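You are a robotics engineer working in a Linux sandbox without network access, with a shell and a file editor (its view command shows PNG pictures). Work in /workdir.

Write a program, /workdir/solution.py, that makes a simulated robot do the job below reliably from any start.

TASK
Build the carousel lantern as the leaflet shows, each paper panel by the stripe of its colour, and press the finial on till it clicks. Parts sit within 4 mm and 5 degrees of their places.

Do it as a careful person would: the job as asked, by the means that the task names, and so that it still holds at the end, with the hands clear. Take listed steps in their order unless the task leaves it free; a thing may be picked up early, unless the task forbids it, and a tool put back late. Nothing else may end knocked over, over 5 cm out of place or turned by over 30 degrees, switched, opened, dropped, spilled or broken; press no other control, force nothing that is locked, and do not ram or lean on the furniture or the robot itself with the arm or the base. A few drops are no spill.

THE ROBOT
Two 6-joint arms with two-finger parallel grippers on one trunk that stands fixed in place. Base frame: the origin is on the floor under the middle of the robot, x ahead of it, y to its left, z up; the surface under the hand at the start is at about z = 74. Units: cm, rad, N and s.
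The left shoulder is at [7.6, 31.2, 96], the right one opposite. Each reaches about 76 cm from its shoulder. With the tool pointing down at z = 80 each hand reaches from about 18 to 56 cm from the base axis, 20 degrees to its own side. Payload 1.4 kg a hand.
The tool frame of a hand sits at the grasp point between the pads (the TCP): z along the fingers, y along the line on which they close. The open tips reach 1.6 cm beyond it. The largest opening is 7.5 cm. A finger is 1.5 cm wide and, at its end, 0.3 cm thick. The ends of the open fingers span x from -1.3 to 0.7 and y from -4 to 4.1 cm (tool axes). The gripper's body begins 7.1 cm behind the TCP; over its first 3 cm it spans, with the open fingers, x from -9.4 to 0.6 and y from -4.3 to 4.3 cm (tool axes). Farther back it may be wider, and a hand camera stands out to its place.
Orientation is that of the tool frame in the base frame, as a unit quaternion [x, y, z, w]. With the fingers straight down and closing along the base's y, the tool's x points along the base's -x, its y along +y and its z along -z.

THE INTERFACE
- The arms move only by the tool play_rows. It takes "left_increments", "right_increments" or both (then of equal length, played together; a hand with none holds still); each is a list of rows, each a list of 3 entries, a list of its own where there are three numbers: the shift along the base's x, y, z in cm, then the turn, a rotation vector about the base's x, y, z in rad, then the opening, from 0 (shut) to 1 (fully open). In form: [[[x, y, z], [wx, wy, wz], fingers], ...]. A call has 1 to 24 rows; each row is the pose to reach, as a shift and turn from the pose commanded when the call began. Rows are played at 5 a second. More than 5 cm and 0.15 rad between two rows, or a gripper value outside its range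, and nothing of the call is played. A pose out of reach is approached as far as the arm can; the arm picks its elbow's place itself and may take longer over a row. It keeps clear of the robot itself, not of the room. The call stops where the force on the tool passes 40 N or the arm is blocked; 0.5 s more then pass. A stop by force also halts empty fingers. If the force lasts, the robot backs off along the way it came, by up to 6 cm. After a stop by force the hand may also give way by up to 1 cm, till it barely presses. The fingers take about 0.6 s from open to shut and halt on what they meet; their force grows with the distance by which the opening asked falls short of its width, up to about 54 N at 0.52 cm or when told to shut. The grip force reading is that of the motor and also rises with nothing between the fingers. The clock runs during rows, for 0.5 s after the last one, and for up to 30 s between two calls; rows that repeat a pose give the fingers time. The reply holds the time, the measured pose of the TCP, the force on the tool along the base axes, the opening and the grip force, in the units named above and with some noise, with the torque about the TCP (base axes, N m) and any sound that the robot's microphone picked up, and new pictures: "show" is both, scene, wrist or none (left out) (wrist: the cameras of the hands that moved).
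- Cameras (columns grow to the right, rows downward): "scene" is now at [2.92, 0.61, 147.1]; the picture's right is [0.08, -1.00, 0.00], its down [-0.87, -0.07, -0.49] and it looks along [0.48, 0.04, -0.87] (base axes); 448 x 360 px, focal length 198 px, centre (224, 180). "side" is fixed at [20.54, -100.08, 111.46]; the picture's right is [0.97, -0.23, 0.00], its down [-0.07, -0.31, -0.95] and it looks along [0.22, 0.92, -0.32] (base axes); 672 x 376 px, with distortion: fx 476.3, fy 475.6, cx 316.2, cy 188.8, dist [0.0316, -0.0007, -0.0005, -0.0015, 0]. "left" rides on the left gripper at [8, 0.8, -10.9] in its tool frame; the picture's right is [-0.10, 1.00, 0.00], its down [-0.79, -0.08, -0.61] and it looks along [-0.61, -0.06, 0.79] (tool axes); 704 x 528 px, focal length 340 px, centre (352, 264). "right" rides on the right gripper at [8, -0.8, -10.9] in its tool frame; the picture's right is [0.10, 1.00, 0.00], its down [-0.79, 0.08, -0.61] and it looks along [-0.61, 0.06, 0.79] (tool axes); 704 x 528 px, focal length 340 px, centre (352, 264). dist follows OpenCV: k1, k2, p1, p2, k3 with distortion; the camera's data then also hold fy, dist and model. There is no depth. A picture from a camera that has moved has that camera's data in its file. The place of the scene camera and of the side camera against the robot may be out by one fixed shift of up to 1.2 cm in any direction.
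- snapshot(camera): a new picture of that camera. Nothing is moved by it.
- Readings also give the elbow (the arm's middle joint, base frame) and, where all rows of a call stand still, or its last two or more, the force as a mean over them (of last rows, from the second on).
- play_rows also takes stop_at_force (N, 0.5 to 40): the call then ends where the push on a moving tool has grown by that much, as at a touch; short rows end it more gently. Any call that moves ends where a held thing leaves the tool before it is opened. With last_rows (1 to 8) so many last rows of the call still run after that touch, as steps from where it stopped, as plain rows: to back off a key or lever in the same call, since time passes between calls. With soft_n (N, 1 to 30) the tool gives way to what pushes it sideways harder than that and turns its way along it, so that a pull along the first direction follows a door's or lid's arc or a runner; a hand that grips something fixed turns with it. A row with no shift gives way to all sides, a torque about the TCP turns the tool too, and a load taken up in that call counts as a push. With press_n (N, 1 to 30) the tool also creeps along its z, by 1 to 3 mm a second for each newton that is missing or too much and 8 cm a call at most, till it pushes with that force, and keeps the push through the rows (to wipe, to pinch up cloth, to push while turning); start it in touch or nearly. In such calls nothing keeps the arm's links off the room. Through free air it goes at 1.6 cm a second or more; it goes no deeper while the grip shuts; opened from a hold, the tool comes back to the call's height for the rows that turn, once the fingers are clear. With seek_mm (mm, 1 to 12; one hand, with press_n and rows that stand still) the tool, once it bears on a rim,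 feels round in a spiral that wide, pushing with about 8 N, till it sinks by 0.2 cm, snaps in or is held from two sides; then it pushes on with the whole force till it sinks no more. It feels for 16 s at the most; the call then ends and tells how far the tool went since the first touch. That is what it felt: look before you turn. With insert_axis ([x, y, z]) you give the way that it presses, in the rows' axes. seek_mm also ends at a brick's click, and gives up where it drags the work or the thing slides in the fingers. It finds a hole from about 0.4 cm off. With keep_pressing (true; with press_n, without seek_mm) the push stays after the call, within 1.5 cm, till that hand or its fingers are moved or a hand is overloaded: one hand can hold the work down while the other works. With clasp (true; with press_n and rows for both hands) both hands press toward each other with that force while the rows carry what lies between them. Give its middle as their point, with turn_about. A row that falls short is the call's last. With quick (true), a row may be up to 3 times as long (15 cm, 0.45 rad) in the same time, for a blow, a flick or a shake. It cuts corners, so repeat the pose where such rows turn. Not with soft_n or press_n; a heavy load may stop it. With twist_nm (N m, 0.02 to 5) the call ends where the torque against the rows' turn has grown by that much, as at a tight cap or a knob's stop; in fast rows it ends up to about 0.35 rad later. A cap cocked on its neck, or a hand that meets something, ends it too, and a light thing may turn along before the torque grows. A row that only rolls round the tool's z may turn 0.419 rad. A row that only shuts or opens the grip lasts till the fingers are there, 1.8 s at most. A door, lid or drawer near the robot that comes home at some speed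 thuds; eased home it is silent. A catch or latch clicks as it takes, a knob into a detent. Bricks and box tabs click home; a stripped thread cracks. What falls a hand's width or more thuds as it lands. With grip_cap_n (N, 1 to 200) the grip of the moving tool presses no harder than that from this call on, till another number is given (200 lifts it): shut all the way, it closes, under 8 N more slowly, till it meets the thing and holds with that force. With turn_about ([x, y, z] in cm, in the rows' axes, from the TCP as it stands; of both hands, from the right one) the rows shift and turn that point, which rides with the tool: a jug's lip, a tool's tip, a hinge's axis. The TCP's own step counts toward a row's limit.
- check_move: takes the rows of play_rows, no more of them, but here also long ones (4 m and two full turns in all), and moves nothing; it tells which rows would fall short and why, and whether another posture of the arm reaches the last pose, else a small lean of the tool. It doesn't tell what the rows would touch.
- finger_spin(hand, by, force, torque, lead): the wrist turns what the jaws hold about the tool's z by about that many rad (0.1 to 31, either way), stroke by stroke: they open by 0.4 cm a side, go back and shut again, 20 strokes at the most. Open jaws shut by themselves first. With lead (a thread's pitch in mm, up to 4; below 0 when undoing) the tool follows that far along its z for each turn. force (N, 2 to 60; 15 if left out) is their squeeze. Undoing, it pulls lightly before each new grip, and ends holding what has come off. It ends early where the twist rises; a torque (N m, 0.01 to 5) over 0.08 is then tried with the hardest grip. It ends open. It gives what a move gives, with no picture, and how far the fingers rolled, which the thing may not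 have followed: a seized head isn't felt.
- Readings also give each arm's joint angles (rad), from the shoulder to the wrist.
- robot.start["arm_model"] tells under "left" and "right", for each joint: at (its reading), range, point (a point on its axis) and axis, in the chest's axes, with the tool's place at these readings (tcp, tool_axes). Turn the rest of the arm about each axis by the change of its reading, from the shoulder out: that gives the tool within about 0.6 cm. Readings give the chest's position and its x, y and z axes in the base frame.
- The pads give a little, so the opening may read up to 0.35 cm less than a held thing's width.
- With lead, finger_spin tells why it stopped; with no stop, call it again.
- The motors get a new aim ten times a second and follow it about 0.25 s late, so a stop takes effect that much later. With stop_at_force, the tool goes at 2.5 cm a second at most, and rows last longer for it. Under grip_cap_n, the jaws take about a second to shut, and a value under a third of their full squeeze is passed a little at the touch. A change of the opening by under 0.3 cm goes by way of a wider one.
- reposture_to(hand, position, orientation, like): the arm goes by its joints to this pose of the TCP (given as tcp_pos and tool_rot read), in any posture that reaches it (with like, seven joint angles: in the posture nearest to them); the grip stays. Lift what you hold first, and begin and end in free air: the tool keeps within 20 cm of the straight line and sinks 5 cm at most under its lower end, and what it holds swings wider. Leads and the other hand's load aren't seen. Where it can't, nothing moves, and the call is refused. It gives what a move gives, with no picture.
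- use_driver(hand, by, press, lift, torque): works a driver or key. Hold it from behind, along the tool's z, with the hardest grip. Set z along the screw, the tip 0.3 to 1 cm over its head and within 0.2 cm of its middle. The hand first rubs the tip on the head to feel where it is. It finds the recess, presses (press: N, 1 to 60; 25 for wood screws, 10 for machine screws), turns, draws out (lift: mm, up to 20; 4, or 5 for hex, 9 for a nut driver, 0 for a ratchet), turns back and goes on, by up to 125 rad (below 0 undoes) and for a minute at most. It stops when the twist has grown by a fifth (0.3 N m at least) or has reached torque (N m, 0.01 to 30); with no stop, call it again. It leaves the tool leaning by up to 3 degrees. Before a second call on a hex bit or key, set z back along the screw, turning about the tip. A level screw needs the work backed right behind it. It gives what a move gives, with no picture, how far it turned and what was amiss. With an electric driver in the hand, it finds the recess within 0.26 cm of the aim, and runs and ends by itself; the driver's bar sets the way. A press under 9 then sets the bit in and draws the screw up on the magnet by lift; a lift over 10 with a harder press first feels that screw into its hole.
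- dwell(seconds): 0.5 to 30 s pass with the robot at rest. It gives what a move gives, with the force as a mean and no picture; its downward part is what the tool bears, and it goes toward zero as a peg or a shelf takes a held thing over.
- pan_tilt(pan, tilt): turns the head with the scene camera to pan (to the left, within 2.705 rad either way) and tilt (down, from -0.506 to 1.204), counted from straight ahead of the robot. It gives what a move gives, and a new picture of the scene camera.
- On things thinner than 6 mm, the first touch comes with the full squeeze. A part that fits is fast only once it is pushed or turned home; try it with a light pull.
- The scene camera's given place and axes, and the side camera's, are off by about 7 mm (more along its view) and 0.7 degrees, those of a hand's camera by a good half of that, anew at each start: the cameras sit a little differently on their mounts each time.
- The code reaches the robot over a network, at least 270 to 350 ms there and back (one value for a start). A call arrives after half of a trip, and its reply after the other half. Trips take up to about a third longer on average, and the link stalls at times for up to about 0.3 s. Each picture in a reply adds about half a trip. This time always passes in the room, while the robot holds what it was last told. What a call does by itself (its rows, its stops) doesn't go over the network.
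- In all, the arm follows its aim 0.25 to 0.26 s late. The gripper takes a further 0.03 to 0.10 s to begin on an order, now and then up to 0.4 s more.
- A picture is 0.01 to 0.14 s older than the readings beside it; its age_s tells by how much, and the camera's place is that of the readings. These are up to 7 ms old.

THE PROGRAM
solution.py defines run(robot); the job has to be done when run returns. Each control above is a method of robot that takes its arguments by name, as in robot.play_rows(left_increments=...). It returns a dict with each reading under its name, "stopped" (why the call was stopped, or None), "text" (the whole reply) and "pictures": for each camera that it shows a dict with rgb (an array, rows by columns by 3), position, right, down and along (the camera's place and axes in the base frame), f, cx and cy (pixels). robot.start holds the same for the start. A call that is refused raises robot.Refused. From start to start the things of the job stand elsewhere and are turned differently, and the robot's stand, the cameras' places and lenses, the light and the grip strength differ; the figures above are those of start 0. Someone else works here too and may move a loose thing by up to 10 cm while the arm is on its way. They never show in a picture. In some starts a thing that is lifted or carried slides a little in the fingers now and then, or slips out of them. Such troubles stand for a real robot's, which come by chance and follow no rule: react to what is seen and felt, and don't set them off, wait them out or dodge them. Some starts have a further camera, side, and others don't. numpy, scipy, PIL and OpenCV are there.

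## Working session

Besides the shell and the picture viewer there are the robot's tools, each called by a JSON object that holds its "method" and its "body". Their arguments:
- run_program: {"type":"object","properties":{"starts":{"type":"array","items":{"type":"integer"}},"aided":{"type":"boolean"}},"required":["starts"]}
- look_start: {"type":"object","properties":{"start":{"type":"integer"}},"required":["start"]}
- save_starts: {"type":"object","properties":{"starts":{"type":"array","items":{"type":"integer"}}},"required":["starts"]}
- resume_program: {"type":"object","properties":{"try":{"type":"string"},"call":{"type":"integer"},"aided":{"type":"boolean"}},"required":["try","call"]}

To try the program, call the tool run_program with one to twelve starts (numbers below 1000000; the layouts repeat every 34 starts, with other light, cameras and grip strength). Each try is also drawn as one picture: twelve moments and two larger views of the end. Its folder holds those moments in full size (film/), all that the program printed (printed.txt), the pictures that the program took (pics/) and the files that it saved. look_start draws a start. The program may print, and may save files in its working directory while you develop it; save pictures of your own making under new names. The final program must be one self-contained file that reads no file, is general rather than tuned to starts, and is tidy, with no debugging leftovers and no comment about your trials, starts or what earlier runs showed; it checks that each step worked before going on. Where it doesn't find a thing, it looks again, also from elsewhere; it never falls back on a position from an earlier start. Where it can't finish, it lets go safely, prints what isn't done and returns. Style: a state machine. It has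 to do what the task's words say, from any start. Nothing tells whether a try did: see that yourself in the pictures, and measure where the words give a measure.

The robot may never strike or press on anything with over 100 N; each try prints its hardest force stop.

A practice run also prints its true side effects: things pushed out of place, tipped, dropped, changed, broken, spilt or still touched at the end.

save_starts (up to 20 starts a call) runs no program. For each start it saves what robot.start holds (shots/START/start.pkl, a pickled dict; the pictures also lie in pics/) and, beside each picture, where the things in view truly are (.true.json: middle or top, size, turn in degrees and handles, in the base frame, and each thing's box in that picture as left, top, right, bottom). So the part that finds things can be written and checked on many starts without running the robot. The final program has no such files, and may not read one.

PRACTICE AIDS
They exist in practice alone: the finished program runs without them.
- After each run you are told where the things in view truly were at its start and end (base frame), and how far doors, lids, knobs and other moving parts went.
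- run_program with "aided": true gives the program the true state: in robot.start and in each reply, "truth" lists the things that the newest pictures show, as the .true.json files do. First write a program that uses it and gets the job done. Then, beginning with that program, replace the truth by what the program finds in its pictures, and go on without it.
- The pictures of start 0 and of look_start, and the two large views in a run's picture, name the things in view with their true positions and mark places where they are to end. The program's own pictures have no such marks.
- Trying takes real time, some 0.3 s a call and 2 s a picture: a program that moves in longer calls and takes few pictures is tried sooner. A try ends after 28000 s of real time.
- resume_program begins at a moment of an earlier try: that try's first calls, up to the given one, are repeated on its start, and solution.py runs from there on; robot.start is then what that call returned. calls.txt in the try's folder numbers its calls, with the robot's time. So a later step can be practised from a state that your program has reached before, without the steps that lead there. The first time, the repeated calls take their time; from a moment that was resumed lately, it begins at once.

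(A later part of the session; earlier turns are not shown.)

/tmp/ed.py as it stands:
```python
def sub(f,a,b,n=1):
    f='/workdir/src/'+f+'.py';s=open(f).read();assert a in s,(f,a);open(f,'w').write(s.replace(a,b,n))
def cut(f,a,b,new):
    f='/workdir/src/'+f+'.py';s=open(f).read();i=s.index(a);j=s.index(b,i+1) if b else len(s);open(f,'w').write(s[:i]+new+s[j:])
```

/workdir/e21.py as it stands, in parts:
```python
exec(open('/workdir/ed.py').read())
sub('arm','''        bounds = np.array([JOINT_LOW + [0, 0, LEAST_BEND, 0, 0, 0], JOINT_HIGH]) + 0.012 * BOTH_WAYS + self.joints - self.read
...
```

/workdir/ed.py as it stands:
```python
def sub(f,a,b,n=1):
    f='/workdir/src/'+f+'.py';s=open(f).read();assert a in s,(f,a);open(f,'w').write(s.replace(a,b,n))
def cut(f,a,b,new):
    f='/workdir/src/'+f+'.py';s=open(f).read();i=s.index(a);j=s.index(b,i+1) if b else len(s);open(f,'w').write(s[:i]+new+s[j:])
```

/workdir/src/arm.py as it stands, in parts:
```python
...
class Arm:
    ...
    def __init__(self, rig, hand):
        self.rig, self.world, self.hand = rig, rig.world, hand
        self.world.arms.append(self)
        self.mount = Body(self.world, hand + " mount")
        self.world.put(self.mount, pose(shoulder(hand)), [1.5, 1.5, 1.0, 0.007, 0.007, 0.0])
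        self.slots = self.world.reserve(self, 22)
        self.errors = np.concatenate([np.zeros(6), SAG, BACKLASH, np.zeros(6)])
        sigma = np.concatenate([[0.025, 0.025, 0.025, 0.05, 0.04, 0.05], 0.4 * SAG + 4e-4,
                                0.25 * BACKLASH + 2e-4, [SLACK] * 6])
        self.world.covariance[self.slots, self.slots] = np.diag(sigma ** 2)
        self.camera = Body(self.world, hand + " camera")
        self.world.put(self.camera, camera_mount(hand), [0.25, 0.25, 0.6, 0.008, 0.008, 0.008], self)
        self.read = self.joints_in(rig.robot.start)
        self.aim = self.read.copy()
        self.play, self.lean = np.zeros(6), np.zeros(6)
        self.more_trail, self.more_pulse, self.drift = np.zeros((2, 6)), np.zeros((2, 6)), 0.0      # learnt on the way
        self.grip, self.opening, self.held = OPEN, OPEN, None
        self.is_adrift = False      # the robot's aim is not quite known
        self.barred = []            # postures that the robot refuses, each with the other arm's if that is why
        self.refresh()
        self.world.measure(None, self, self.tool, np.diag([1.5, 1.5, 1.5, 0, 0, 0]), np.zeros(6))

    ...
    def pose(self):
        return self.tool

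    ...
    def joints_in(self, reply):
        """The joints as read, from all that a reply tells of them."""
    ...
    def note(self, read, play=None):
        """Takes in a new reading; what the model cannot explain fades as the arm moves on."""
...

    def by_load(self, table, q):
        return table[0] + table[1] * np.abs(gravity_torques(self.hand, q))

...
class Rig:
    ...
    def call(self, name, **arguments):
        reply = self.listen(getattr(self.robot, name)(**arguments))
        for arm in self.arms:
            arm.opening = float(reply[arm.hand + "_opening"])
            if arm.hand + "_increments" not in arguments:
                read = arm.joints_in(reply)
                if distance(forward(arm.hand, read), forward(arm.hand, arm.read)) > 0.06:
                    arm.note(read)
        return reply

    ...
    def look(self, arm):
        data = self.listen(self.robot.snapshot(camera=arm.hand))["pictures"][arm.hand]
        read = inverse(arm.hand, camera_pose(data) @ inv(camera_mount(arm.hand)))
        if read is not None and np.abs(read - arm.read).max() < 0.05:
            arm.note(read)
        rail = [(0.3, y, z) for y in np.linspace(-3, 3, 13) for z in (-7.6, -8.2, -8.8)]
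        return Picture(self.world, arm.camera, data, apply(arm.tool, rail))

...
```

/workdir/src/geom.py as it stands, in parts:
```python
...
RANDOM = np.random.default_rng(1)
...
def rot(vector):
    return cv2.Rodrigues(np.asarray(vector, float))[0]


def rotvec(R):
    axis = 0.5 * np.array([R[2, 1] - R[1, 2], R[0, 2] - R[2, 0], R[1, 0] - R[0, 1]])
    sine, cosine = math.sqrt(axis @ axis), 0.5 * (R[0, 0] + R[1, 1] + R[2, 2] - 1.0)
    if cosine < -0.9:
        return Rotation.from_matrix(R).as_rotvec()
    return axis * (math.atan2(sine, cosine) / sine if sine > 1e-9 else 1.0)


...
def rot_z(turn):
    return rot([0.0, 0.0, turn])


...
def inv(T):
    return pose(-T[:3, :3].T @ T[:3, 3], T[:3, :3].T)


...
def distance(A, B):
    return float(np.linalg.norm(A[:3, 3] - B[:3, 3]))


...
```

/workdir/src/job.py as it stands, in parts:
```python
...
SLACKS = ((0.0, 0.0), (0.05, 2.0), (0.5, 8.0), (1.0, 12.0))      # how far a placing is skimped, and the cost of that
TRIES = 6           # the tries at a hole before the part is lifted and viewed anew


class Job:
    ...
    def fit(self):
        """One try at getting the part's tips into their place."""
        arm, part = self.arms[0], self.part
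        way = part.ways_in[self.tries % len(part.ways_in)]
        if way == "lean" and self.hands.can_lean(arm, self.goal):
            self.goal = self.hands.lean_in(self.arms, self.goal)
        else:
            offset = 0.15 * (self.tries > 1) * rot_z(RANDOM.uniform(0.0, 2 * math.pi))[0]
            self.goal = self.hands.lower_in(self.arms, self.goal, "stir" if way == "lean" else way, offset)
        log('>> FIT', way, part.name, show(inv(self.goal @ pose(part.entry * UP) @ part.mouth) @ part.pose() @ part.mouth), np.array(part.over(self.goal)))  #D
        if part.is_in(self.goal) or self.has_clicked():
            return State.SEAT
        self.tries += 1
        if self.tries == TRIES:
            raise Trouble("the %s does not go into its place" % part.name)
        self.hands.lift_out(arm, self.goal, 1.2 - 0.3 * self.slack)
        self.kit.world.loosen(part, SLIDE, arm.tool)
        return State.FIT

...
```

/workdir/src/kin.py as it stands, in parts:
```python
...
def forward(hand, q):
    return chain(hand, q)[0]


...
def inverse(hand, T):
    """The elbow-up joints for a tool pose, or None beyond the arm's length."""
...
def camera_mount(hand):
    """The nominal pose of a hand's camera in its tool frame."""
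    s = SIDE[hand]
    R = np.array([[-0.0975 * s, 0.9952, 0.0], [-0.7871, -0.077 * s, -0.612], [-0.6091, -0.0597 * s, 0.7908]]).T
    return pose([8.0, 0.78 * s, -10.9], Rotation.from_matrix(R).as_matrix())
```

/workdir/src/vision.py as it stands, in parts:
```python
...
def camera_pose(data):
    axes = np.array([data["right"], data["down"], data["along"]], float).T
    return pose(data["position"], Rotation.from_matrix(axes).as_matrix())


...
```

```bash
cd /workdir && cat src/skills.py
```

```text
# ---------------------------------------------------------------- what the hands can do

ON_PART = np.array([0.2, 0.1, 0.15, 0.03, 0.05, 0.04])      # how well the open fingers are set, in the tool's axes
SQUEEZE = (0.06, 0.12, 0.06, 0.02, 0.02, 0.02)              # how a part shifts when the fingers shut on it
SETTLING = (0.08, 0.08, 0.15, 0.015, 0.015, 0.015)          # how a part shifts when it is let go
SWINGING = np.array([0.3, 0.3, 0.003, 1e-4, 1e-4, 0.06])    # how a thing strays when it is dragged by a handle
CLEAR = 0.6             # the height over a rim at which a part is lined up
GLANCE = 9.0            # this far from its goal a hand looks whether all is still as it was
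MOVED = 0.8             # a thing that is off by more has been moved
VAGUE = 0.035           # a part whose tips are less sure than this is viewed from another side
LEAN, LEAN_BACK = 0.1, 0.26


class Trouble(Exception):
    """A step did not work out."""


class Changed(Trouble):
    """Things are not as they were when the step was planned."""


class Hands:
    """Moving, looking, taking and putting."""

    def __init__(self, kit):
        self.kit, self.rig, self.world = kit, kit.rig, kit.world

    # ---- moving

    @staticmethod
    def path(arm, q):
        """A free path to a posture, which the robot does not refuse; None if there is none."""
        for _ in range(4):
            room = Room.now(arm)
            way = (room.route(arm.joints, q, SAFE) or room.route(arm.joints, q, TIGHT)) if room.gap(q) > -0.1 else None
            log('  path', arm.hand, way and len(way), 'gap', room.gap(q), 'from', room.gap(arm.joints))  #D
            path = way and room.paced(way)
            if path is None or arm.may_follow(path):
                return path
        return None

    def follow(self, arm, path, rest=1):
        if not arm.follow(path, rest):
            raise Trouble("the %s arm was stopped on its way" % arm.hand)
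        arm.aim_anew()
        self.check_grip(arm)

    def take_view(self, arm, *wishes, **options):
        """Takes the arm's camera to the best view that it can get to; false if there is none."""
        self.spread(arm, OPEN)
        for _ in range(3):
            bars, q = len(arm.barred), best_view(arm, *wishes, **options)
            path = None if q is None else self.path(arm, q)
            if path is not None:
                self.follow(arm, path, 2)
            if path is not None or len(arm.barred) == bars:
                break
        return path is not None

    def go(self, arm, q, is_wary=False):
        """Takes the arm to a posture by a free way; the other arm makes room if it has to."""
        path = self.path(arm, q)
        if path is None and self.rig.other(arm).held is None:
            self.rest(self.rig.other(arm))
            path = self.path(arm, q)
        if path is None:
            raise Trouble("the %s arm finds no way" % arm.hand)
        goal = arm.tool_at(q)
        far = max([0] + [k + 1 for k, point in enumerate(path) if distance(arm.tool_at(point), goal) > GLANCE])
        if is_wary and far > 2:
            self.follow(arm, path[:far])
            self.keep_watch(arm, *self.kit.loose_near(goal[:3, 3]))
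            path = path[far:]
        self.follow(arm, path, 2)

    def rest(self, arm, aside=False):
        """Takes an arm up and out of the way: beside the trunk, or even out of the head's sight."""
        side = SIDE[arm.hand]
        tool = pose((13, 53 * side, 101), down(1.2 * side, 0.2)) if aside else pose((24, 38 * side, 108), down(0.0, 0.5))
        path = self.path(arm, arm.joints_for(tool)) if distance(tool, arm.tool) > 2.0 else None
        if path is not None:
            self.follow(arm, path)

    def make_room(self, arm, *tools):
        """Sends the other arm away if it is near any of these poses."""
        partner = self.rig.other(arm)
        joints = [q for q in map(arm.joints_for, tools) if q is not None]
        if partner.held is None and any(balls_gap(arm.balls(q), partner.balls()) < 3.0 for q in joints):
            self.rest(partner)

    @staticmethod
    def withdraw(arm, opening=None):
        arm.glide([Room(arm, opening).way_out(arm.tool)], 0.9)

    def spread(self, arm, width):
        """Sets the opening of an empty hand, where there is room for that."""
        if abs(width - arm.grip) > 0.3:
            if width > arm.grip and Room(arm, width).gap(arm.joints) < 0.4:
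                self.withdraw(arm, width)
            arm.fingers(width)

    def carry(self, arm, poses, step, free=False):
        """Takes the held part along straight lines through these poses."""
        if not arm.glide([T @ inv(arm.held.local) for T in poses], step, free):
            raise Trouble("the %s cannot be moved on" % arm.held.name)
        self.check_grip(arm)

    def lift_clear(self, arm):
        """Lifts the held part straight up for as long as that gets it farther from what it stood in."""
        for _ in range(4):
            room = Room.now(arm, partner=NOBODY)
            here, options = room.gap(arm.joints), []
            for rise in (1.5, 2.5, 4.0, 5.5) if here < 0.6 else ():
                path = arm.line([shifted(arm.tool, rise * UP)], 0.5)
                if path and min(map(room.gap, path)) > here - 0.3 and room.gap(path[-1]) > max(here, 0.0) + 0.3:
                    options.append((-min(room.gap(path[-1]), SAFE), path))
            log('  lift_clear', here, [(round(-c, 2), len(p)) for c, p in options])  #D
            if not options or not arm.follow(cheapest(options)[1], free=False):
                break
        self.check_grip(arm)

    # ---- looking

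    def look(self, arm, *things):
        """Measures things with the arm's camera; tells for each whether it is there, or None if it is out of sight."""
        picture = self.rig.look(arm)
        found = {thing: self.kit.spot(picture, thing) for thing in things}
        for thing in things:
            thing.misses = 0 if found[thing] else thing.misses + (found[thing] is False)
        return found

    def check_carriers(self, rack_misses=1):
        """The rack and the base are looked for when they have been missed more often than allowed."""
        for thing, allowed in ((self.kit.rack, rack_misses), (self.kit.base, 4)):
            if thing.misses > allowed:
                thing.misses, thing.is_missed = 0, True
                raise Changed("the %s is not seen where it was" % thing.name)

    def keep_watch(self, arm, *things):
        """The same, while a plan relies on the loose things staying where they are."""
        before = {thing: thing.pose() for thing in things if thing in self.kit.loose()}
        found = self.look(arm, *things)
        for thing, T in before.items():
            if np.abs(thing.all_balls(thing.pose()) - thing.all_balls(T)).max() > MOVED:
                raise Changed("the %s has moved" % thing.name)
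        self.check_carriers()
        return found

    def watch(self, arm, points, reach, wish, tools):
        """Sets the free hand's camera on the held part, out of the way of these poses of the hand that holds it."""
        watcher = self.rig.other(arm)
        joints = [q for q in map(arm.joints_for, tools) if q is not None]
        if self.take_view(watcher, points, reach, wish, [arm.held], np.vstack([arm.balls(q) for q in joints + [arm.joints]])):
            return [watcher]
        log('NO WATCH')  #D
        self.make_room(arm, *tools)
        return []

    def watch_tips(self, arm, goal):
        """The same, to see the part go into its place, across the direction in which that is least sure."""
        part = arm.held
        tool, tips = goal @ inv(part.local), apply(goal, part.tips) + part.entry * UP
        points = np.vstack([around(tip + height * UP, 0.8) for tip in tips for height in (0.2, 2.0)])
        tools = [tool, backed_off(tool, 7.0), shifted(tool, (part.entry + HOVER) * UP)]
        return self.watch(arm, points, 18.0 + np.linalg.norm(tips[0] - tips.mean(0)), across(part.vagueness()[1]), tools)

    def view_flank(self, arm):
        """Measures the held part from the side, which the hand's own camera cannot do."""
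        part, ahead = arm.held, arm.tool[:3, 1]
        points = apply(part.pose(), part.balls[::1 + len(part.balls) // 12, :3])
        self.behold([arm] + self.watch(arm, points, 24.0, lambda *way: 7.0 * (1.0 - (ray_of(*way) @ ahead) ** 2), []))

    def behold(self, arms, *things):
        """Measures these things and the part that the first arm holds; its own camera comes last."""
        part = arms[0].held
        try:
            for arm in reversed(arms):
                part.is_watched = bool(self.keep_watch(arm, *things, part)[part])
        finally:
            part.is_watched = False

    # ---- taking

    def check_grip(self, arm):
        part = arm.held
        if part is not None and arm.opening < 0.5 * part.width:
            arm.held = None
            part.forget()
            raise Trouble("the %s has slipped out of the fingers" % part.name)

    def reach_round(self, arm, part, hold):
        """Sets the open fingers round a part that stands, lies or is held by the other hand."""
        opening, planned = part.width + part.spare, part.pose() @ hold
        things = [part.parent, part] if isinstance(part.parent, Body) else [part]
        is_passed = isinstance(part.parent, Arm)
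        before = Room(arm, opening, partner=None if is_passed else NOBODY).way_out(planned)
        self.make_room(arm, planned, before)
        self.spread(arm, opening)
        self.go(arm, arm.joints_for(before), not is_passed)
        found = self.look(arm, *things)
        self.check_carriers()
        if not any(found.values()) or (found[part] is False and not part.is_stowed):
            things[-1 if not part.is_stowed else 0].is_missed = not is_passed
            raise Trouble("the %s is not seen where it was" % part.name)
        tool = part.pose() @ hold
        if distance(tool, planned) > 1.5 or angle(tool, planned) > 0.15:
            raise Changed("the %s has moved" % part.name)
        if not arm.glide([backed_off(tool, distance(before, planned) - 1.0), tool], 0.8):
            raise Trouble("the hand does not get to the " + part.name)
        self.keep_watch(arm, *things)
        arm.settle(HERE, part.pose() @ hold, ON_PART, tries=6)
        log('set', show(inv(part.pose() @ hold) @ arm.tool))  #D
        if not arm.is_at(HERE, part.pose() @ hold, 3.2 * ON_PART):
            raise Trouble("the fingers do not get round the " + part.name)

    def grip(self, arm, part, hold):
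        part.bad_holds.append(part.pose() @ hold)
        try:
            self.reach_round(arm, part, hold)
        except Changed:
            part.bad_holds.pop()
            raise
        arm.fingers(0.0, part.force)
        log('grip', part.name, arm.opening, arm.reply[arm.hand + '_grasp_force'])  #D
        if not max(0.5 * part.width, part.width - 0.45) < arm.opening < part.width + 0.3:
            raise Trouble("the fingers have missed the " + part.name)
        part.bad_holds.pop()

    def take(self, arm, part, hold):
        """Grips a part and lifts it free, or takes it over from the other hand."""
        self.grip(arm, part, hold)
        giver, lift = self.rig.other(arm), part.rise()
        is_passed = giver.held is part
        if is_passed:
            giver.fingers(part.width + part.spare)
            giver.held = None
        else:
            part.home = part.pose()
        self.world.attach(part, arm)
        arm.held, part.is_stowed = part, False
        self.world.loosen(part, SQUEEZE, arm.tool)
        self.look(arm, part)
        if is_passed:
            self.withdraw(giver)
        else:
            self.carry(arm, [shifted(part.pose(), lift * UP)], 0.5)
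            self.lift_clear(arm)
        self.world.loosen(part, SLIDE, arm.tool)
        self.world.loosen(part, SQUEEZE, arm.tool)
        part.come_square(arm)
        self.look(arm, part)
        log('held', show(inv(hold) @ inv(part.local)))  #D

    def pass_on(self, giver, new_hold, meeting):
        part = giver.held
        self.make_room(giver, meeting @ inv(part.local))
        self.go(giver, giver.joints_for(meeting @ inv(part.local)))
        self.world.loosen(part, SLIDE, giver.tool)
        self.view_flank(giver)
        self.take(self.rig.other(giver), part, new_hold)

    def drag(self, carrier, goal):
        """Slides the rack or the base over the table, by something that sits in it; small parts are laid aside first."""
        for part in in_the_way(carrier, goal):
            _, arm, hold, _ = picks(part)[0]
            self.take(arm, part, hold)
            self.set_down(arm, carrier.all_balls(goal))
        cost, *way = best_handle(carrier, goal)
        if cost == math.inf:
            raise Trouble("there is nothing to slide the %s by" % carrier.name)
        arm, handle, hold = way
        self.make_room(arm, goal @ handle.local @ hold)
        self.grip(arm, handle, hold)
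        aim = shifted(goal @ inv(carrier.pose()) @ arm.tool, -0.3 * UP)
        for _ in range(3):
            start, tool = carrier.pose(), arm.tool
            has_gone = arm.glide([aim], 0.4, free=False)
            pivot = pose([*arm.tool[:2, 3], tool[2, 3]], rot_z(yaw_of(arm.tool @ inv(tool))))
            carrier.local = pivot @ pose(-tool[:3, 3]) @ start
            self.world.loosen(carrier, SWINGING, pivot)
            self.look(arm, carrier)
            carrier.slid = carrier.pose() @ inv(start) @ carrier.slid
            aim = shifted(aim, (goal - carrier.pose())[:3, 3])
            log('dragged', carrier.name, show(inv(goal) @ carrier.pose()), np.array(arm.reply[arm.hand + '_contact_force']))  #D
            if not has_gone or distance(carrier.pose(), goal) < 0.6 or distance(aim, arm.tool) > 5.0:
                break
        arm.relax()
        arm.fingers(handle.width + handle.spare)
        self.withdraw(arm)
        self.world.loosen(carrier, 0.6 * SWINGING, pivot)
        self.look(arm, carrier)
        self.world.loosen(carrier, 0.6 * SWINGING, pivot)
        carrier.is_missed = True

    # ---- putting

    def measure(self, arms, goal):
        """Looks at the held part and its place; gives the place as it is now known."""
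        part = arms[0].held
        self.behold(arms, *part.bearers())
        self.check_grip(arms[0])
        return part.nearest_place(goal)

    def bring(self, arm, goal, slack):
        """Brings the held part over its place; gives the arms that see it, and the place."""
        part, hold = arm.held, inv(arm.held.local)
        low, high = (shifted(goal, height * UP) @ hold for height in part.heights(slack))
        self.make_room(arm, low, high)
        self.go(arm, arm.joints_for(high), True)
        self.world.loosen(part, SLIDE, arm.tool)
        goal = self.measure([arm], goal)
        arms = [arm] + self.watch_tips(arm, goal)
        goal = self.measure(arms, goal)
        if distance(hold, inv(part.local)) > 0.6 or angle(hold, inv(part.local)) > 0.08:
            raise Changed("the %s has slid in the fingers" % part.name)
        return arms, goal

    def line_up(self, arms, goal, lead):
        """Sets the part's mouth on the arc that leads down to the rim of its place."""
        arm, part = arms[0], arms[0].held
        above = pose(part.entry * UP) @ lead
        self.carry(arm, [shifted(goal @ above, -CLEAR * arm.fall(part.local @ part.mouth))], 0.5, True)
        for k in range(3):
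            goal = self.measure(arms, goal)
            log('  vague', 10 * part.vagueness()[0])  #D
            if k == 0 and part.vagueness()[0] > VAGUE:
                arms[1:] = self.watch_tips(arm, goal)
                goal = self.measure(arms, goal)
                log('  vague again', 10 * part.vagueness()[0])  #D
            target = part.local @ part.mouth, goal @ above @ part.mouth, part.aim, CLEAR
            log('  lined', 10 * (arm.miss(*target)[0] * part.aim)[:3], np.degrees((arm.miss(*target)[0] * part.aim)[3:]))  #D
            if arm.is_at(*target):
                break
            arm.settle(*target)
        return goal

    def lower_in(self, arms, goal, way, offset):
        """Lowers the part on to its place's rim and on, straight or with a small search; the soft arm gives way."""
        arm, part = arms[0], arms[0].held
        goal = self.line_up(arms, goal, pose(offset))
        point, side = part.local @ part.mouth, goal[:3, 0]
        touch = arm.fall(point) * ((part.pose() @ part.mouth)[2, 3] - (goal @ part.mouth)[2, 3] - part.entry + 0.3)
        if way == "stir":
            spiral = [(0.1 + 0.02 * k) * rot_z(2.4 * k) @ side - (0.1 + 0.05 * k) * UP for k in range(10)]
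            arm.feel(point, [touch, touch, *(touch + spiral), touch - UP], 0.6)
        elif way == "rock":
            swings = [0.25 * (-1) ** k * side - 0.17 * (k + 1) * UP for k in range(3)]
            arm.feel(point, [touch, touch, *(touch + swings), touch - 0.8 * UP], 0.25)
        else:
            arm.feel(point, [touch, touch - 0.6 * UP])
        return self.measure(arms, goal)

    def lean_in(self, arms, goal):
        """Dips one corner of a square tenon into its hole, then draws it into the hole's corner."""
        arm, part = arms[0], arms[0].held
        toward = unit(np.sign(goal[:3, :3].T @ (shoulder(arm.hand) - goal[:3, 3])) * [1.0, 1.0, 0.0])
        corner = part.mouth @ pose(0.85 * toward)

        def leaning(lean, back):
            return pose(-back * toward) @ corner @ pose(turn=rot(lean * np.cross(UP, toward))) @ inv(corner)

        goal = self.line_up(arms, goal, leaning(LEAN, LEAN_BACK))
        steps = ((0.5, LEAN, LEAN_BACK), (0.6, LEAN, -0.2), (1.1, 0.5 * LEAN, -0.1))
        self.carry(arm, [goal @ pose((part.entry - depth) * UP) @ leaning(*how) for depth, *how in steps], 0.15)
        return self.measure(arms, goal)

    def can_lean(self, arm, goal):
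        """Whether the arm has room to lean the held part a little toward itself."""
        part = arm.held
        axis = np.cross(UP, unit((shoulder(arm.hand) - goal[:3, 3]) * [1.0, 1.0, 0.0]))
        tool = pose(goal[:3, 3] + part.entry * UP, rot(LEAN * axis) @ goal[:3, :3]) @ inv(part.local)
        return effort(Room(arm), tool, shifted(tool, -UP), shifted(tool, UP)) < math.inf

    def lift_out(self, arm, goal, clearance):
        """Lifts the held part straight up until its tips are this far over the rim."""
        part = arm.held
        lowest = (apply(part.pose(), part.tips) - apply(goal, part.tips))[:, 2].min()
        if lowest < part.entry + clearance - 0.3:
            rises = (part.entry + share * clearance - lowest for share in (1.0, 0.6, 0.3))
            goals = [shifted(part.pose(), rise * UP) for rise in rises]
            self.carry(arm, [next((T for T in goals if arm.line([T @ inv(part.local)], 0.4)), goals[0])], 0.4)

    def let_go(self, arm, parent):
        part = arm.held
        arm.relax()
        arm.fingers(part.width + part.spare / 2)
        self.world.attach(part, parent)
        arm.held, part.is_missed = None, parent is None
        self.world.loosen(part, SETTLING)
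        self.withdraw(arm)

    def set_down(self, arm, shunned=NOBODY):
        """Lays the held part down, away from these balls, so that it can be taken again."""
        part, goal = arm.held, resting_place(arm, shunned)
        if goal is None:
            if not part.may_lie:
                raise Trouble("the %s cannot be put back" % part.name)
            self.put_down_here(arm)
            return
        hold, above = inv(part.local), shifted(goal, part.lift * UP)
        self.make_room(arm, goal @ hold, above @ hold)
        self.go(arm, arm.joints_for(above @ hold), True)
        self.keep_watch(arm, *self.kit.loose_near(goal[:3, 3]), part)
        self.check_carriers(0)
        arm.settle(part.local, above, part.aim)
        self.carry(arm, [goal], 0.4)
        self.let_go(arm, None if part.may_lie else self.kit.rack)
        part.is_stowed = not part.may_lie

    def put_down_here(self, arm):
        """Lowers the held part straight on to whatever is under it; it is never let go from a height."""
        room, part = Room.now(arm), arm.held
        free = itertools.takewhile(lambda T: room.gap_at(T) > -0.1, (shifted(arm.tool, -0.5 * k * UP) for k in range(80)))
        goal = [arm.tool, *free][-1] @ part.local
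        if moved_balls(goal, part.balls)[:, 2].min() > TABLE_Z + 4.0:
            raise Trouble("there is no room to lay the %s down" % part.name)
        self.carry(arm, [goal], 0.6)
        self.let_go(arm, None)

    def come_clear(self, arm):
        """Gets a hand out of whatever it was doing."""
        part = arm.held
        if part is not None:
            self.check_grip(arm)
            for goal in part.places():
                if np.hypot(*(part.pose() - goal)[:2, 3]) < 3.0 and tilt_of(part.pose()) < 0.4:
                    self.lift_out(arm, goal, HOVER)
            self.lift_clear(arm)
        elif arm.grip == 0.0:
            arm.relax()
            arm.fingers(arm.opening + 2.0)
            self.withdraw(arm)
        elif Room(arm).gap(arm.joints) < SAFE - 0.3:
            self.withdraw(arm)


# ---------------------------------------------------------------- looking for things

HEAD_POSES = ((0.0, 1.05), (0.4, 0.95), (-0.4, 0.95))
BASE_VIEWS = ((34, -45, 40), (27, -85, 45), (27, -10, 35))      # distance, azimuth of the left camera, slant


class Search:
    """The looking round with the head and with the hands' cameras."""

    def __init__(self, hands):
        self.hands, self.kit, self.rig = hands, hands.kit, hands.rig

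    def from_above(self, pan, tilt):
        for arm in self.rig.arms:
            self.hands.rest(arm, aside=True)
        self.rig.call("pan_tilt", pan=pan, tilt=tilt)
        return self.rig.look_from_above()

    def view(self, arm, points, reach, wish, thing):
        """Takes a picture of some points from well above the table, and measures the thing and all that is loose."""
        if not self.hands.take_view(arm, points, reach, wish, [thing], lowest=TABLE_Z + 10):
            return None, None
        picture = self.rig.look(arm)
        loose = self.kit.loose()
        found = {other: self.kit.spot(picture, other) for other in loose + [thing] * (thing not in loose)}
        return picture, found[thing]

    def close_look(self, thing, point, wish):
        """The same, by whichever hand is nearer."""
        size = float(np.clip(np.abs(thing.balls[:, :2]).max(), 1.8, 9.0))
        for arm in sorted(self.rig.arms, key=lambda arm: -SIDE[arm.hand] * point[1]):
            if arm.held is None:
                self.hands.make_room(arm, pose(point + 12 * UP, down(0.0, 0.5)))
                picture, found = self.view(arm, around(point, size), 20.0 + 1.3 * size, wish, thing)
                if picture is not None:
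                    return picture, found
        return None, None

    def make_sure(self, part, is_seen):
        """Views a placed part from more sides while it is not seen or seems to be off; tells whether it was seen."""
        outward = part.middle() - self.kit.base.pose()[:3, 3]
        facing = math.atan2(-outward[1], -outward[0]) if np.hypot(*outward[:2]) > 5.0 else 0.0
        for turn in (-0.7, 0.7):
            if not (is_seen and part.is_right()):
                self.kit.world.loosen(part, 2 * UNNOTICED)
                is_seen |= bool(self.close_look(part, part.middle(), liking(facing + turn, 45 * DEGREE, 0.5))[1])
        return is_seen

    def overview(self):
        """Finds the big things with the head; true once the base and the rack are known."""
        kit = self.kit
        for pan, tilt in HEAD_POSES:
            picture = self.from_above(pan, tilt)
            for thing in (kit.base, kit.rack, kit.leaflet, kit.table, kit.tray, kit.frame):
                if not thing.is_known():
                    kit.discover(picture, thing)
            if all(thing.is_known() for thing in (kit.base, kit.rack, kit.table)):
                break
        return all(thing.is_known() or self.find(thing) for thing in (kit.base, kit.rack))

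    def calibrate(self):
        """Each hand sees the base from three sides, which tells how far off its arm and its camera are."""
        base = self.kit.base
        for arm in self.rig.arms:
            for reach, azimuth, slant in BASE_VIEWS:
                wish = liking(azimuth * SIDE[arm.hand] * DEGREE, slant * DEGREE)
                self.view(arm, around(base.pose()[:3, 3], 8.0), reach, wish, base)
            self.hands.rest(arm)

    def read_rack(self):
        """Measures the rack and tells the panels in it apart."""
        rack = self.kit.rack
        for azimuth in (-0.3, 0.4, -0.9):
            picture, found = self.close_look(rack, rack.pose()[:3, 3] + 3 * UP, liking(azimuth, 40 * DEGREE))
            if found:
                self.kit.sort_panels(picture)
                return True
        return False

    def leads(self, thing, chances):
        """Where to look for a thing: where it was, where the head sees colours like its own, and where it may hide."""
        if thing.is_known() or thing.last_seen is not None:
            yield thing.middle() if thing.is_known() else thing.last_seen
        picture = self.from_above(*HEAD_POSES[0])
        chances.rule_out(picture, 0.15)
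        if self.kit.discover(picture, thing):
            yield thing.middle()
        for k, T in itertools.zip_longest(range(14), self.kit.guesses(picture, thing)[:4]):
            if T is not None and chances.is_open(thing.middle(T)):
                yield thing.middle(T)
            yield from [chances.best_spot()] * (k > 0)

    def bear_out(self, thing):
        """Views a thing from other sides until its pose is sure; false if it is not borne out."""
        rays = [] if thing.hint is None else [thing.hint[1]]
        for slant in (30, 50, 35, 45, 25, 40):
            if not thing.is_sure():
                picture, found = self.close_look(thing, thing.middle(), unlike(rays, slant * DEGREE))
                if found is False:
                    return False
                rays += [] if picture is None else [unit(thing.middle() - picture.camera.pose()[:3, 3])]
        return thing.hint is None

    def find(self, thing):
        """Follows the leads until the thing is found."""
        chances = Chances(self.kit, thing)
        for point in self.leads(thing, chances):
            log('find', thing.name, np.array(point))  #D
            picture, found = self.close_look(thing, point, unlike([]))
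            if found and self.bear_out(thing):
                thing.misses, thing.is_missed = 0, False
                return True
            if (found is not None or thing.hint) and thing.is_known() and isinstance(thing, Part):
                thing.forget()
            chances.note_try(point)
            if picture is not None:
                chances.rule_out(picture, 0.1 ** picture.overlooks(chances.points))
        return False


class Chances:
    """How likely a thing that is not found is to be at each free spot of the table."""

    def __init__(self, kit, thing):
        self.thing, self.points = thing, kit.free_spots(thing, 3.0)
        middle, radius = (kit.usual_place(thing), 34.0) if thing.last_seen is None else (thing.last_seen, 14.0)
        reach = cdist(self.points, [shoulder(hand) for hand in HANDS]).min(1)
        self.weights = 1.0 / (1.0 + (cdist(self.points, [middle])[:, 0] / radius) ** 6 + (reach / 74.0) ** 40)
        self.tried = []

    def rule_out(self, picture, factors):
        corners = np.vstack([around(point, 1.2) for point in self.points])
        seen = picture.frames(corners) & ~picture.hidden(corners, self.thing)
        self.weights *= np.where(seen.reshape(-1, 5).mean(1) > 0.7, factors, 1.0)

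    def note_try(self, point):
        self.tried.append(point)
        self.weights[np.linalg.norm(self.points - point, axis=1) < 5.0] *= 0.3

    def is_open(self, point):
        return all(np.linalg.norm(point - other) > 4.0 for other in self.tried)

    def best_spot(self):
        return self.points[(self.weights ** 0.5 * (np.exp(-np.square(cdist(self.points, self.points) / 9.0)) @ self.weights)).argmax()]
```

```bash
cd /workdir && cat t90.py; echo ------; cat t87.py; echo -----; grep -n "def camera_mount" -A12 src/kin.py; grep -n "def camera_pose" -A8 src/*.py; cat dry.py | head -120
```

```text
exec(open('/workdir/off.py').read())
rows=pickle.load(open('/tmp/pairs.pkl','rb'))
import collections
G=collections.defaultdict(list)
for run,hand,a,b,aim,data in rows: G[run,hand].append((a,b))
np.set_printoptions(precision=2,suppress=True,linewidth=220)
for hand in HANDS:
  for where in ('tcp','cam'):
    for it in range(2):
        if it==0: dz=np.zeros(6)
        res=[];tool=[]
        for (run,h),v in G.items():
            if h!=hand: continue
            P=HERE if where=='tcp' else camera_mount(hand)
            Y=[];Rs=[]
            for a,b in v:
                A,Bm=forward(hand,a)@screw(dz)@P,forward(hand,b)@P
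                Y.append(np.concatenate([(Bm-A)[:3,3],rotvec(Bm[:3,:3]@A[:3,:3].T)]));Rs.append(forward(hand,a)[:3,:3])
            Y=np.array(Y);r=Y-np.median(Y,0);res.append(r)
            tool.append((np.array(Rs),Y))
        r=np.vstack(res)
        print(hand,where,it,'shift pct50,90,99',np.percentile(10*np.linalg.norm(r[:,:3],axis=1),[50,90,99]),'turn',np.percentile(1e3*np.linalg.norm(r[:,3:],axis=1),[50,90,99]))
        A=np.vstack([(R-R.mean(0)).reshape(-1,3) for R,Y in tool]);
        for k in (0,3):
            y=np.concatenate([np.clip(Y[:,k:k+3]-Y[:,k:k+3].mean(0),-.1,.1).ravel() for R,Y in tool]);dz[k:k+3]+=np.linalg.lstsq(A,y,rcond=None)[0]
    print('   mount twist',10*dz[:3],1e3*dz[3:])
------
exec(open('/workdir/off.py').read())
rows=pickle.load(open('/tmp/pairs.pkl','rb'))
import collections
G=collections.defaultdict(list)
for run,hand,a,b,aim,data in rows:
    A,Bm=forward(hand,a),forward(hand,b)
    G[run,hand].append(np.concatenate([[a[2]],1e3*(b-a),10*(inv(A)@Bm)[:3,3],1e3*rotvec((inv(A)@Bm)[:3,:3])]))
np.set_printoptions(precision=1,suppress=True,linewidth=200)
for k,v in G.items():
    v=np.array(v);print(k,len(v),'med',np.median(v[:,1:],0),'sd',v[:,1:].std(0))
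V=np.vstack([np.array(v) for v in G.values()])
for lo,hi in ((0,.7),(.7,.9),(.9,1.1),(1.1,1.4),(1.4,1.8),(1.8,3)):
    i=(V[:,0]>lo)&(V[:,0]<hi);print(lo,hi,i.sum(),'mean',V[i,1:].mean(0),'sd',V[i,1:].std(0))
-----
89:def camera_mount(hand):
90-    """The nominal pose of a hand's camera in its tool frame."""
91-    s = SIDE[hand]
92-    R = np.array([[-0.0975 * s, 0.9952, 0.0], [-0.7871, -0.077 * s, -0.612], [-0.6091, -0.0597 * s, 0.7908]]).T
93-    return pose([8.0, 0.78 * s, -10.9], Rotation.from_matrix(R).as_matrix())
src/vision.py:34:def camera_pose(data):
src/vision.py-35-    axes = np.array([data["right"], data["down"], data["along"]], float).T
src/vision.py-36-    return pose(data["position"], Rotation.from_matrix(axes).as_matrix())
src/vision.py-37-
src/vision.py-38-
src/vision.py-39-class Picture:
src/vision.py-40-    """A picture, and the finding and measuring of things in it."""
src/vision.py-41-
src/vision.py-42-    def __init__(self, world, camera, data, grey_part):
# dry run of the whole job with an ideal fake robot (no pictures: all is where the truth says)
import pickle,sys,os,json,time,numpy as np
sys.path.insert(0,'/workdir');os.chdir('/workdir');import tt
s=int(sys.argv[1]);st=pickle.load(open(f'shots/{s}/start.pkl','rb'));TH=tt.things(s)
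os.makedirs('/tmp/dry',exist_ok=True);os.chdir('/tmp/dry')
for m in "geom kin shapes world vision arm plan parts choice skills job debug truth".split(): exec(compile(open(f'/workdir/src/{m}.py').read(),f'/workdir/src/{m}.py','exec'))
_LOG=open(f'log{s}.txt','w');FRICTION*=0;DROOP*=0;PULSE*=0;PULSE_GAIN[:]=1
W=[1];J=[None]
class R:
    start=st;Refused=ValueError
    def __init__(r): r.T={h:pose(st[h+'_tcp_pos'],Rotation.from_quat(st[h+'_tool_rot']).as_matrix()) for h in HANDS};r.o=dict(left=7.5,right=7.5);r.t=0;r.n=0;r.pics=0
    def rep(r):
        job=J[0];_T[0]=r.t
        d=dict(st,text='heard: snap' if job.part is job.kit.finial and job.holder() and job.kit.finial.over(job.kit.finial.places()[0])[1]<.2 and job.kit.finial.over(job.kit.finial.places()[0])[0]<1 else '',stopped=None,t=r.t)
        for h,T in r.T.items():
            q=inverse(h,T);S=SIDE[h]
            d.update({h+'_contact_force':[0,0,0],h+'_tcp_pos':T[:3,3],h+'_tool_rot':Rotation.from_matrix(T[:3,:3]).as_quat(),h+'_joint angles':[-S*q[0],q[1],0,q[2],q[3],S*q[4]+np.pi/2,S*q[5]],h+'_opening':r.o[h]})
        return d
    def play_rows(r,**k):
        for h in r.T:
            rows=k.get(h+'_increments')
            if rows:
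                C=r.T[h];P=C;assert len(rows)<=24
                for a,b,c in rows:
                    T=pose(C[:3,3]+a,rot(b)@C[:3,:3]);assert distance(P,T)<=5 and angle(P,T)<=.15,(distance(P,T),angle(P,T));P=T
                r.T[h]=T;r.o[h]=c*7.5 if c>0 else (r.o[h] if getattr(r,h,1)==0 else W[0]-.05);setattr(r,h,c);r.t+=.2*len(rows)+.85;r.n+=1
        return r.rep()
    def check_move(r,**k): return dict(text="")
    def pan_tilt(r,**k): return r.rep()
    def reposture_to(r,**k): return r.rep()
    def snapshot(r,camera):
        p=dict(st['pictures'][camera])
        if camera!='scene':
            C=r.T[camera]@camera_mount(camera);p.update(position=C[:3,3],right=C[:3,0],down=C[:3,1],along=C[:3,2])
        r.t+=.5;r.pics+=1;return dict(pictures={camera:p},text='')
_g=Hands.grip
def grip(s,arm,part,hold): W[0]=part.width;return _g(s,arm,part,hold)
Hands.grip=grip
Picture.locate=lambda *a,**k:True
Kit.spot=lambda s,p,t:t.is_known()
Kit.discover=lambda *a:False
Kit.sort_panels=lambda *a:None
Thing.is_sure=lambda s:s.is_known()
_K=Kit;rob=R();job=Job.__new__(Job);J[0]=job
def mk(rig):
    global Kit;Kit=_K;return kit_from_truth(rig,TH)
Kit=mk;job.__init__(rob);t0=time.time();job.run()
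L=open(f'log{s}.txt').read()
print(s,'sim %.0f calls %d pics %d cpu %.0f'%(rob.t,rob.n,rob.pics,time.time()-t0),'passes',L.count('== PASS'),'drags',L.count('dragged'),'nowatch',L.count('NO WATCH'),[l[13:110] for l in L.split('\n') if 'TROUBLE' in l][:8],flush=True)
```

```bash
cd /workdir && export OMP_NUM_THREADS=1 OPENBLAS_NUM_THREADS=1 && cat > e22.py <<'EOF'
exec(open('/workdir/ed.py').read())
sub('kin','return pose([8.0, 0.78 * s, -10.9], Rotation','return pose([8.01, 0.78 * s, -10.935], Rotation')
sub('arm','''        self.is_adrift = False      # the robot's aim is not quite known
''','''        self.offsets = []           # how the camera's place in each picture differs from what the joints tell
        self.is_adrift = False      # the robot's aim is not quite known
''')
sub('arm','''    def by_load(self, table, q):
''','''    def note_creep(self, read):
        """Takes in a reading of the arm at rest, if it differs from the last by more than its noise."""
        if distance(forward(self.hand, read), forward(self.hand, self.read)) > 0.06:
            self.note(read)

    def note_camera(self, given):
        """But for a steady offset, the camera's place in a picture is a reading too."""
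        usual = forward(self.hand, self.read) @ camera_mount(self.hand)
        self.offsets.append([given[:3, 3] - usual[:3, 3], rotvec(given[:3, :3] @ usual[:3, :3].T)])
        shift, turn = np.median(self.offsets, 0)
        read = inverse(self.hand, pose(given[:3, 3] - shift, rot(-turn) @ given[:3, :3]) @ inv(camera_mount(self.hand)))
        if read is not None and np.abs(read - self.read).max() < 0.05:
            self.note_creep(read)

    def by_load(self, table, q):
''')
sub('arm','''                read = arm.joints_in(reply)
                if distance(forward(arm.hand, read), forward(arm.hand, arm.read)) > 0.06:
                    arm.note(read)
''','''                arm.note_creep(arm.joints_in(reply))
''')
sub('arm','''        read = inverse(arm.hand, camera_pose(data) @ inv(camera_mount(arm.hand)))
        if read is not None and np.abs(read - arm.read).max() < 0.05:
            arm.note(read)
        rail''','''        arm.note_camera(camera_pose(data))
        rail''')
sub('job','''            offset = 0.15 * (self.tries > 1) * rot_z(RANDOM.uniform(0.0, 2 * math.pi))[0]
''','''            offset = np.array([*OFFSETS[self.tries], 0.0])
''')
sub('job','''TRIES = 6           # the tries at a hole before the part is lifted and viewed anew
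''','''OFFSETS = ((0, 0), (0, 0), (0, 0.15), (0, -0.15), (0.15, 0), (-0.15, 0))      # the aims of the tries at a hole
''')
sub('job','if self.tries == TRIES:','if self.tries == len(OFFSETS):')
EOF
python e22.py; grep -n "RANDOM" src/*.py | head; grep -n "ways_in" src/*.py; cat src/debug.py | head -80; python t90.py
```

```text
src/choice.py:124:        for scatter in RANDOM.normal(size=(300, 6)).clip(-2, 2) * [4.0, 4.0, 3.0, 0.5, 0.5, 0.5]:
src/geom.py:20:RANDOM = np.random.default_rng(1)
src/plan.py:107:                branch = grown[RANDOM.integers(len(grown))]
src/plan.py:108:                q = branch[-1] + RANDOM.normal(size=6) * [0.2, 0.2, 0.25, 0.3, 0.25, 0.4] * RANDOM.uniform(0.2, 1.3)
src/plan.py:212:    whim = RANDOM.uniform(0.0, 2 * math.pi)
src/vision.py:125:        tries = RANDOM.normal(size=(1500, 6)) * 1.3
src/vision.py:138:            tries = np.repeat(tries[order[:25]], 24, 0) + RANDOM.normal(size=(600, 6)) @ jitter.T
src/vision.py:320:        tries = np.vstack([np.zeros(6), RANDOM.normal(size=(2500, 6)) * 1.2])
src/vision.py:334:            tries = np.vstack([best, np.repeat(best, 25, 0) + RANDOM.normal(size=(750, 6)) @ jitter.T])
src/job.py:169:        way = part.ways_in[self.tries % len(part.ways_in)]
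src/parts.py:106:    ways_in = ("plain", "stir")
src/parts.py:253:    ways_in, fits_snugly = ("stir",), True
src/parts.py:279:    ways_in, fits_snugly, glide = ("stir", "stir", "lean"), True, 0.5
src/parts.py:301:    ways_in, glide, may_lie, shows_its_slip = ("plain", "rock", "plain", "stir"), 1.5, False, False

import traceback as _tb, pickle as _pk, os as _os, time as _time, zlib as _zl
_LOG=open('log.txt','a')
_T=[0.0];_N=[0]
def log(*a):
    with np.printoptions(precision=1,suppress=True,linewidth=200):
        print('%4.0f'%_T[0],*[('%.2f'%x if isinstance(x,float) else x) for x in a],file=_LOG,flush=True)
def show(T):
    return 'mm[%.1f %.1f %.1f] deg[%.1f %.1f %.1f]'%(*10*T[:3,3],*np.degrees(rotvec(T[:3,:3])))
def dump_state(rig):
    w=rig.world
    return dict(P=w.covariance.copy(),arms=[dict(errors=a.errors.copy(),read=a.read,play=a.play,opening=a.opening,aim=a.aim,more_trail=a.more_trail.copy(),drift=a.drift,lean=a.lean,grip=a.grip,held=a.held and a.held.name) for a in rig.arms],
        bodies=[(n.name,None if n.parent is None else getattr(n.parent,'name',None) or n.parent.hand,n.local,n.slots.start) for n in w.nodes if isinstance(n,Body)])
def instrument(robot):
    class Spy:
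        Refused=getattr(robot,'Refused',Exception);start=robot.start;rig=None;calls=0;truth=None
        def __getattr__(s,name):
            def f(**k):
                s.calls+=1;r=getattr(robot,name)(**k)
                if 't' in r: _T[0]=r['t']
                if name=='check_move':
                    if 'every row' not in r['text']: log('CHECKED',r['text'][:200])
                elif name=='snapshot': s.data=r['pictures'][k['camera']];s.cam=k['camera'];s.truth=r.get('truth')
                else:
                    ex=[l for l in r['text'].split('\n') if l and not l.startswith(('stops so far','left_','right_','chest','head','t:','right joints','left joints','right joints allow','left joints allow'))]
                    if ex or r.get('stopped'): log('NOTE call',s.calls,name,ex,r.get('stopped'))
                return r
            return f
    spy=Spy();init=Picture.__init__;loc=Picture.locate
    def pinit(self,world,*a):
        init(self,world,*a);_N[0]+=1;self.n=_N[0]
        open('p%03d.pkl'%self.n,'wb').write(_zl.compress(_pk.dumps(dict(cam=spy.cam,data={k:v for k,v in spy.data.items() if k!='rgb'},state=dump_state(world.arms[0].rig),rgb=spy.data['rgb'] if spy.cam=='scene' else None,call=spy.calls,truth=spy.truth)),1))
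        log('  PIC',self.n,spy.cam,'call',spy.calls)
    def ploc(self,body,*a,**k):
        M=inv(self.camera.pose())@body.pose();f=loc(self,body,*a,**k)
        if f is not None: log('    see' if f else '    MISS',body.name,'%.2f chi %.0f len %.0f sh %.2f far %.1f'%self.last,show(inv(M)@inv(self.camera.pose())@body.pose()) if f else '')
        return f
    Picture.__init__=pinit;Picture.locate=ploc
    return spy
left tcp 0 shift pct50,90,99 [0.36 0.73 1.88] turn [0.86 1.96 5.68]
left tcp 1 shift pct50,90,99 [0.31 0.64 1.88] turn [0.86 1.97 5.75]
   mount twist [ 0.12  0.04 -0.34] [-0.06 -0.17 -0.19]
left cam 0 shift pct50,90,99 [0.34 0.65 1.56] turn [0.86 1.96 5.68]
left cam 1 shift pct50,90,99 [0.28 0.54 1.52] turn [0.86 1.97 5.75]
   mount twist [ 0.09  0.07 -0.37] [-0.06 -0.17 -0.19]
right tcp 0 shift pct50,90,99 [0.36 0.64 1.21] turn [0.88 1.92 4.55]
right tcp 1 shift pct50,90,99 [0.3  0.53 1.15] turn [0.89 1.92 4.51]
   mount twist [ 0.07 -0.06 -0.37] [-0.03 -0.05 -0.13]
right cam 0 shift pct50,90,99 [0.34 0.59 1.23] turn [0.88 1.92 4.55]
right cam 1 shift pct50,90,99 [0.26 0.49 1.14] turn [0.89 1.92 4.51]
   mount twist [ 0.08 -0.05 -0.35] [-0.03 -0.05 -0.13]
```

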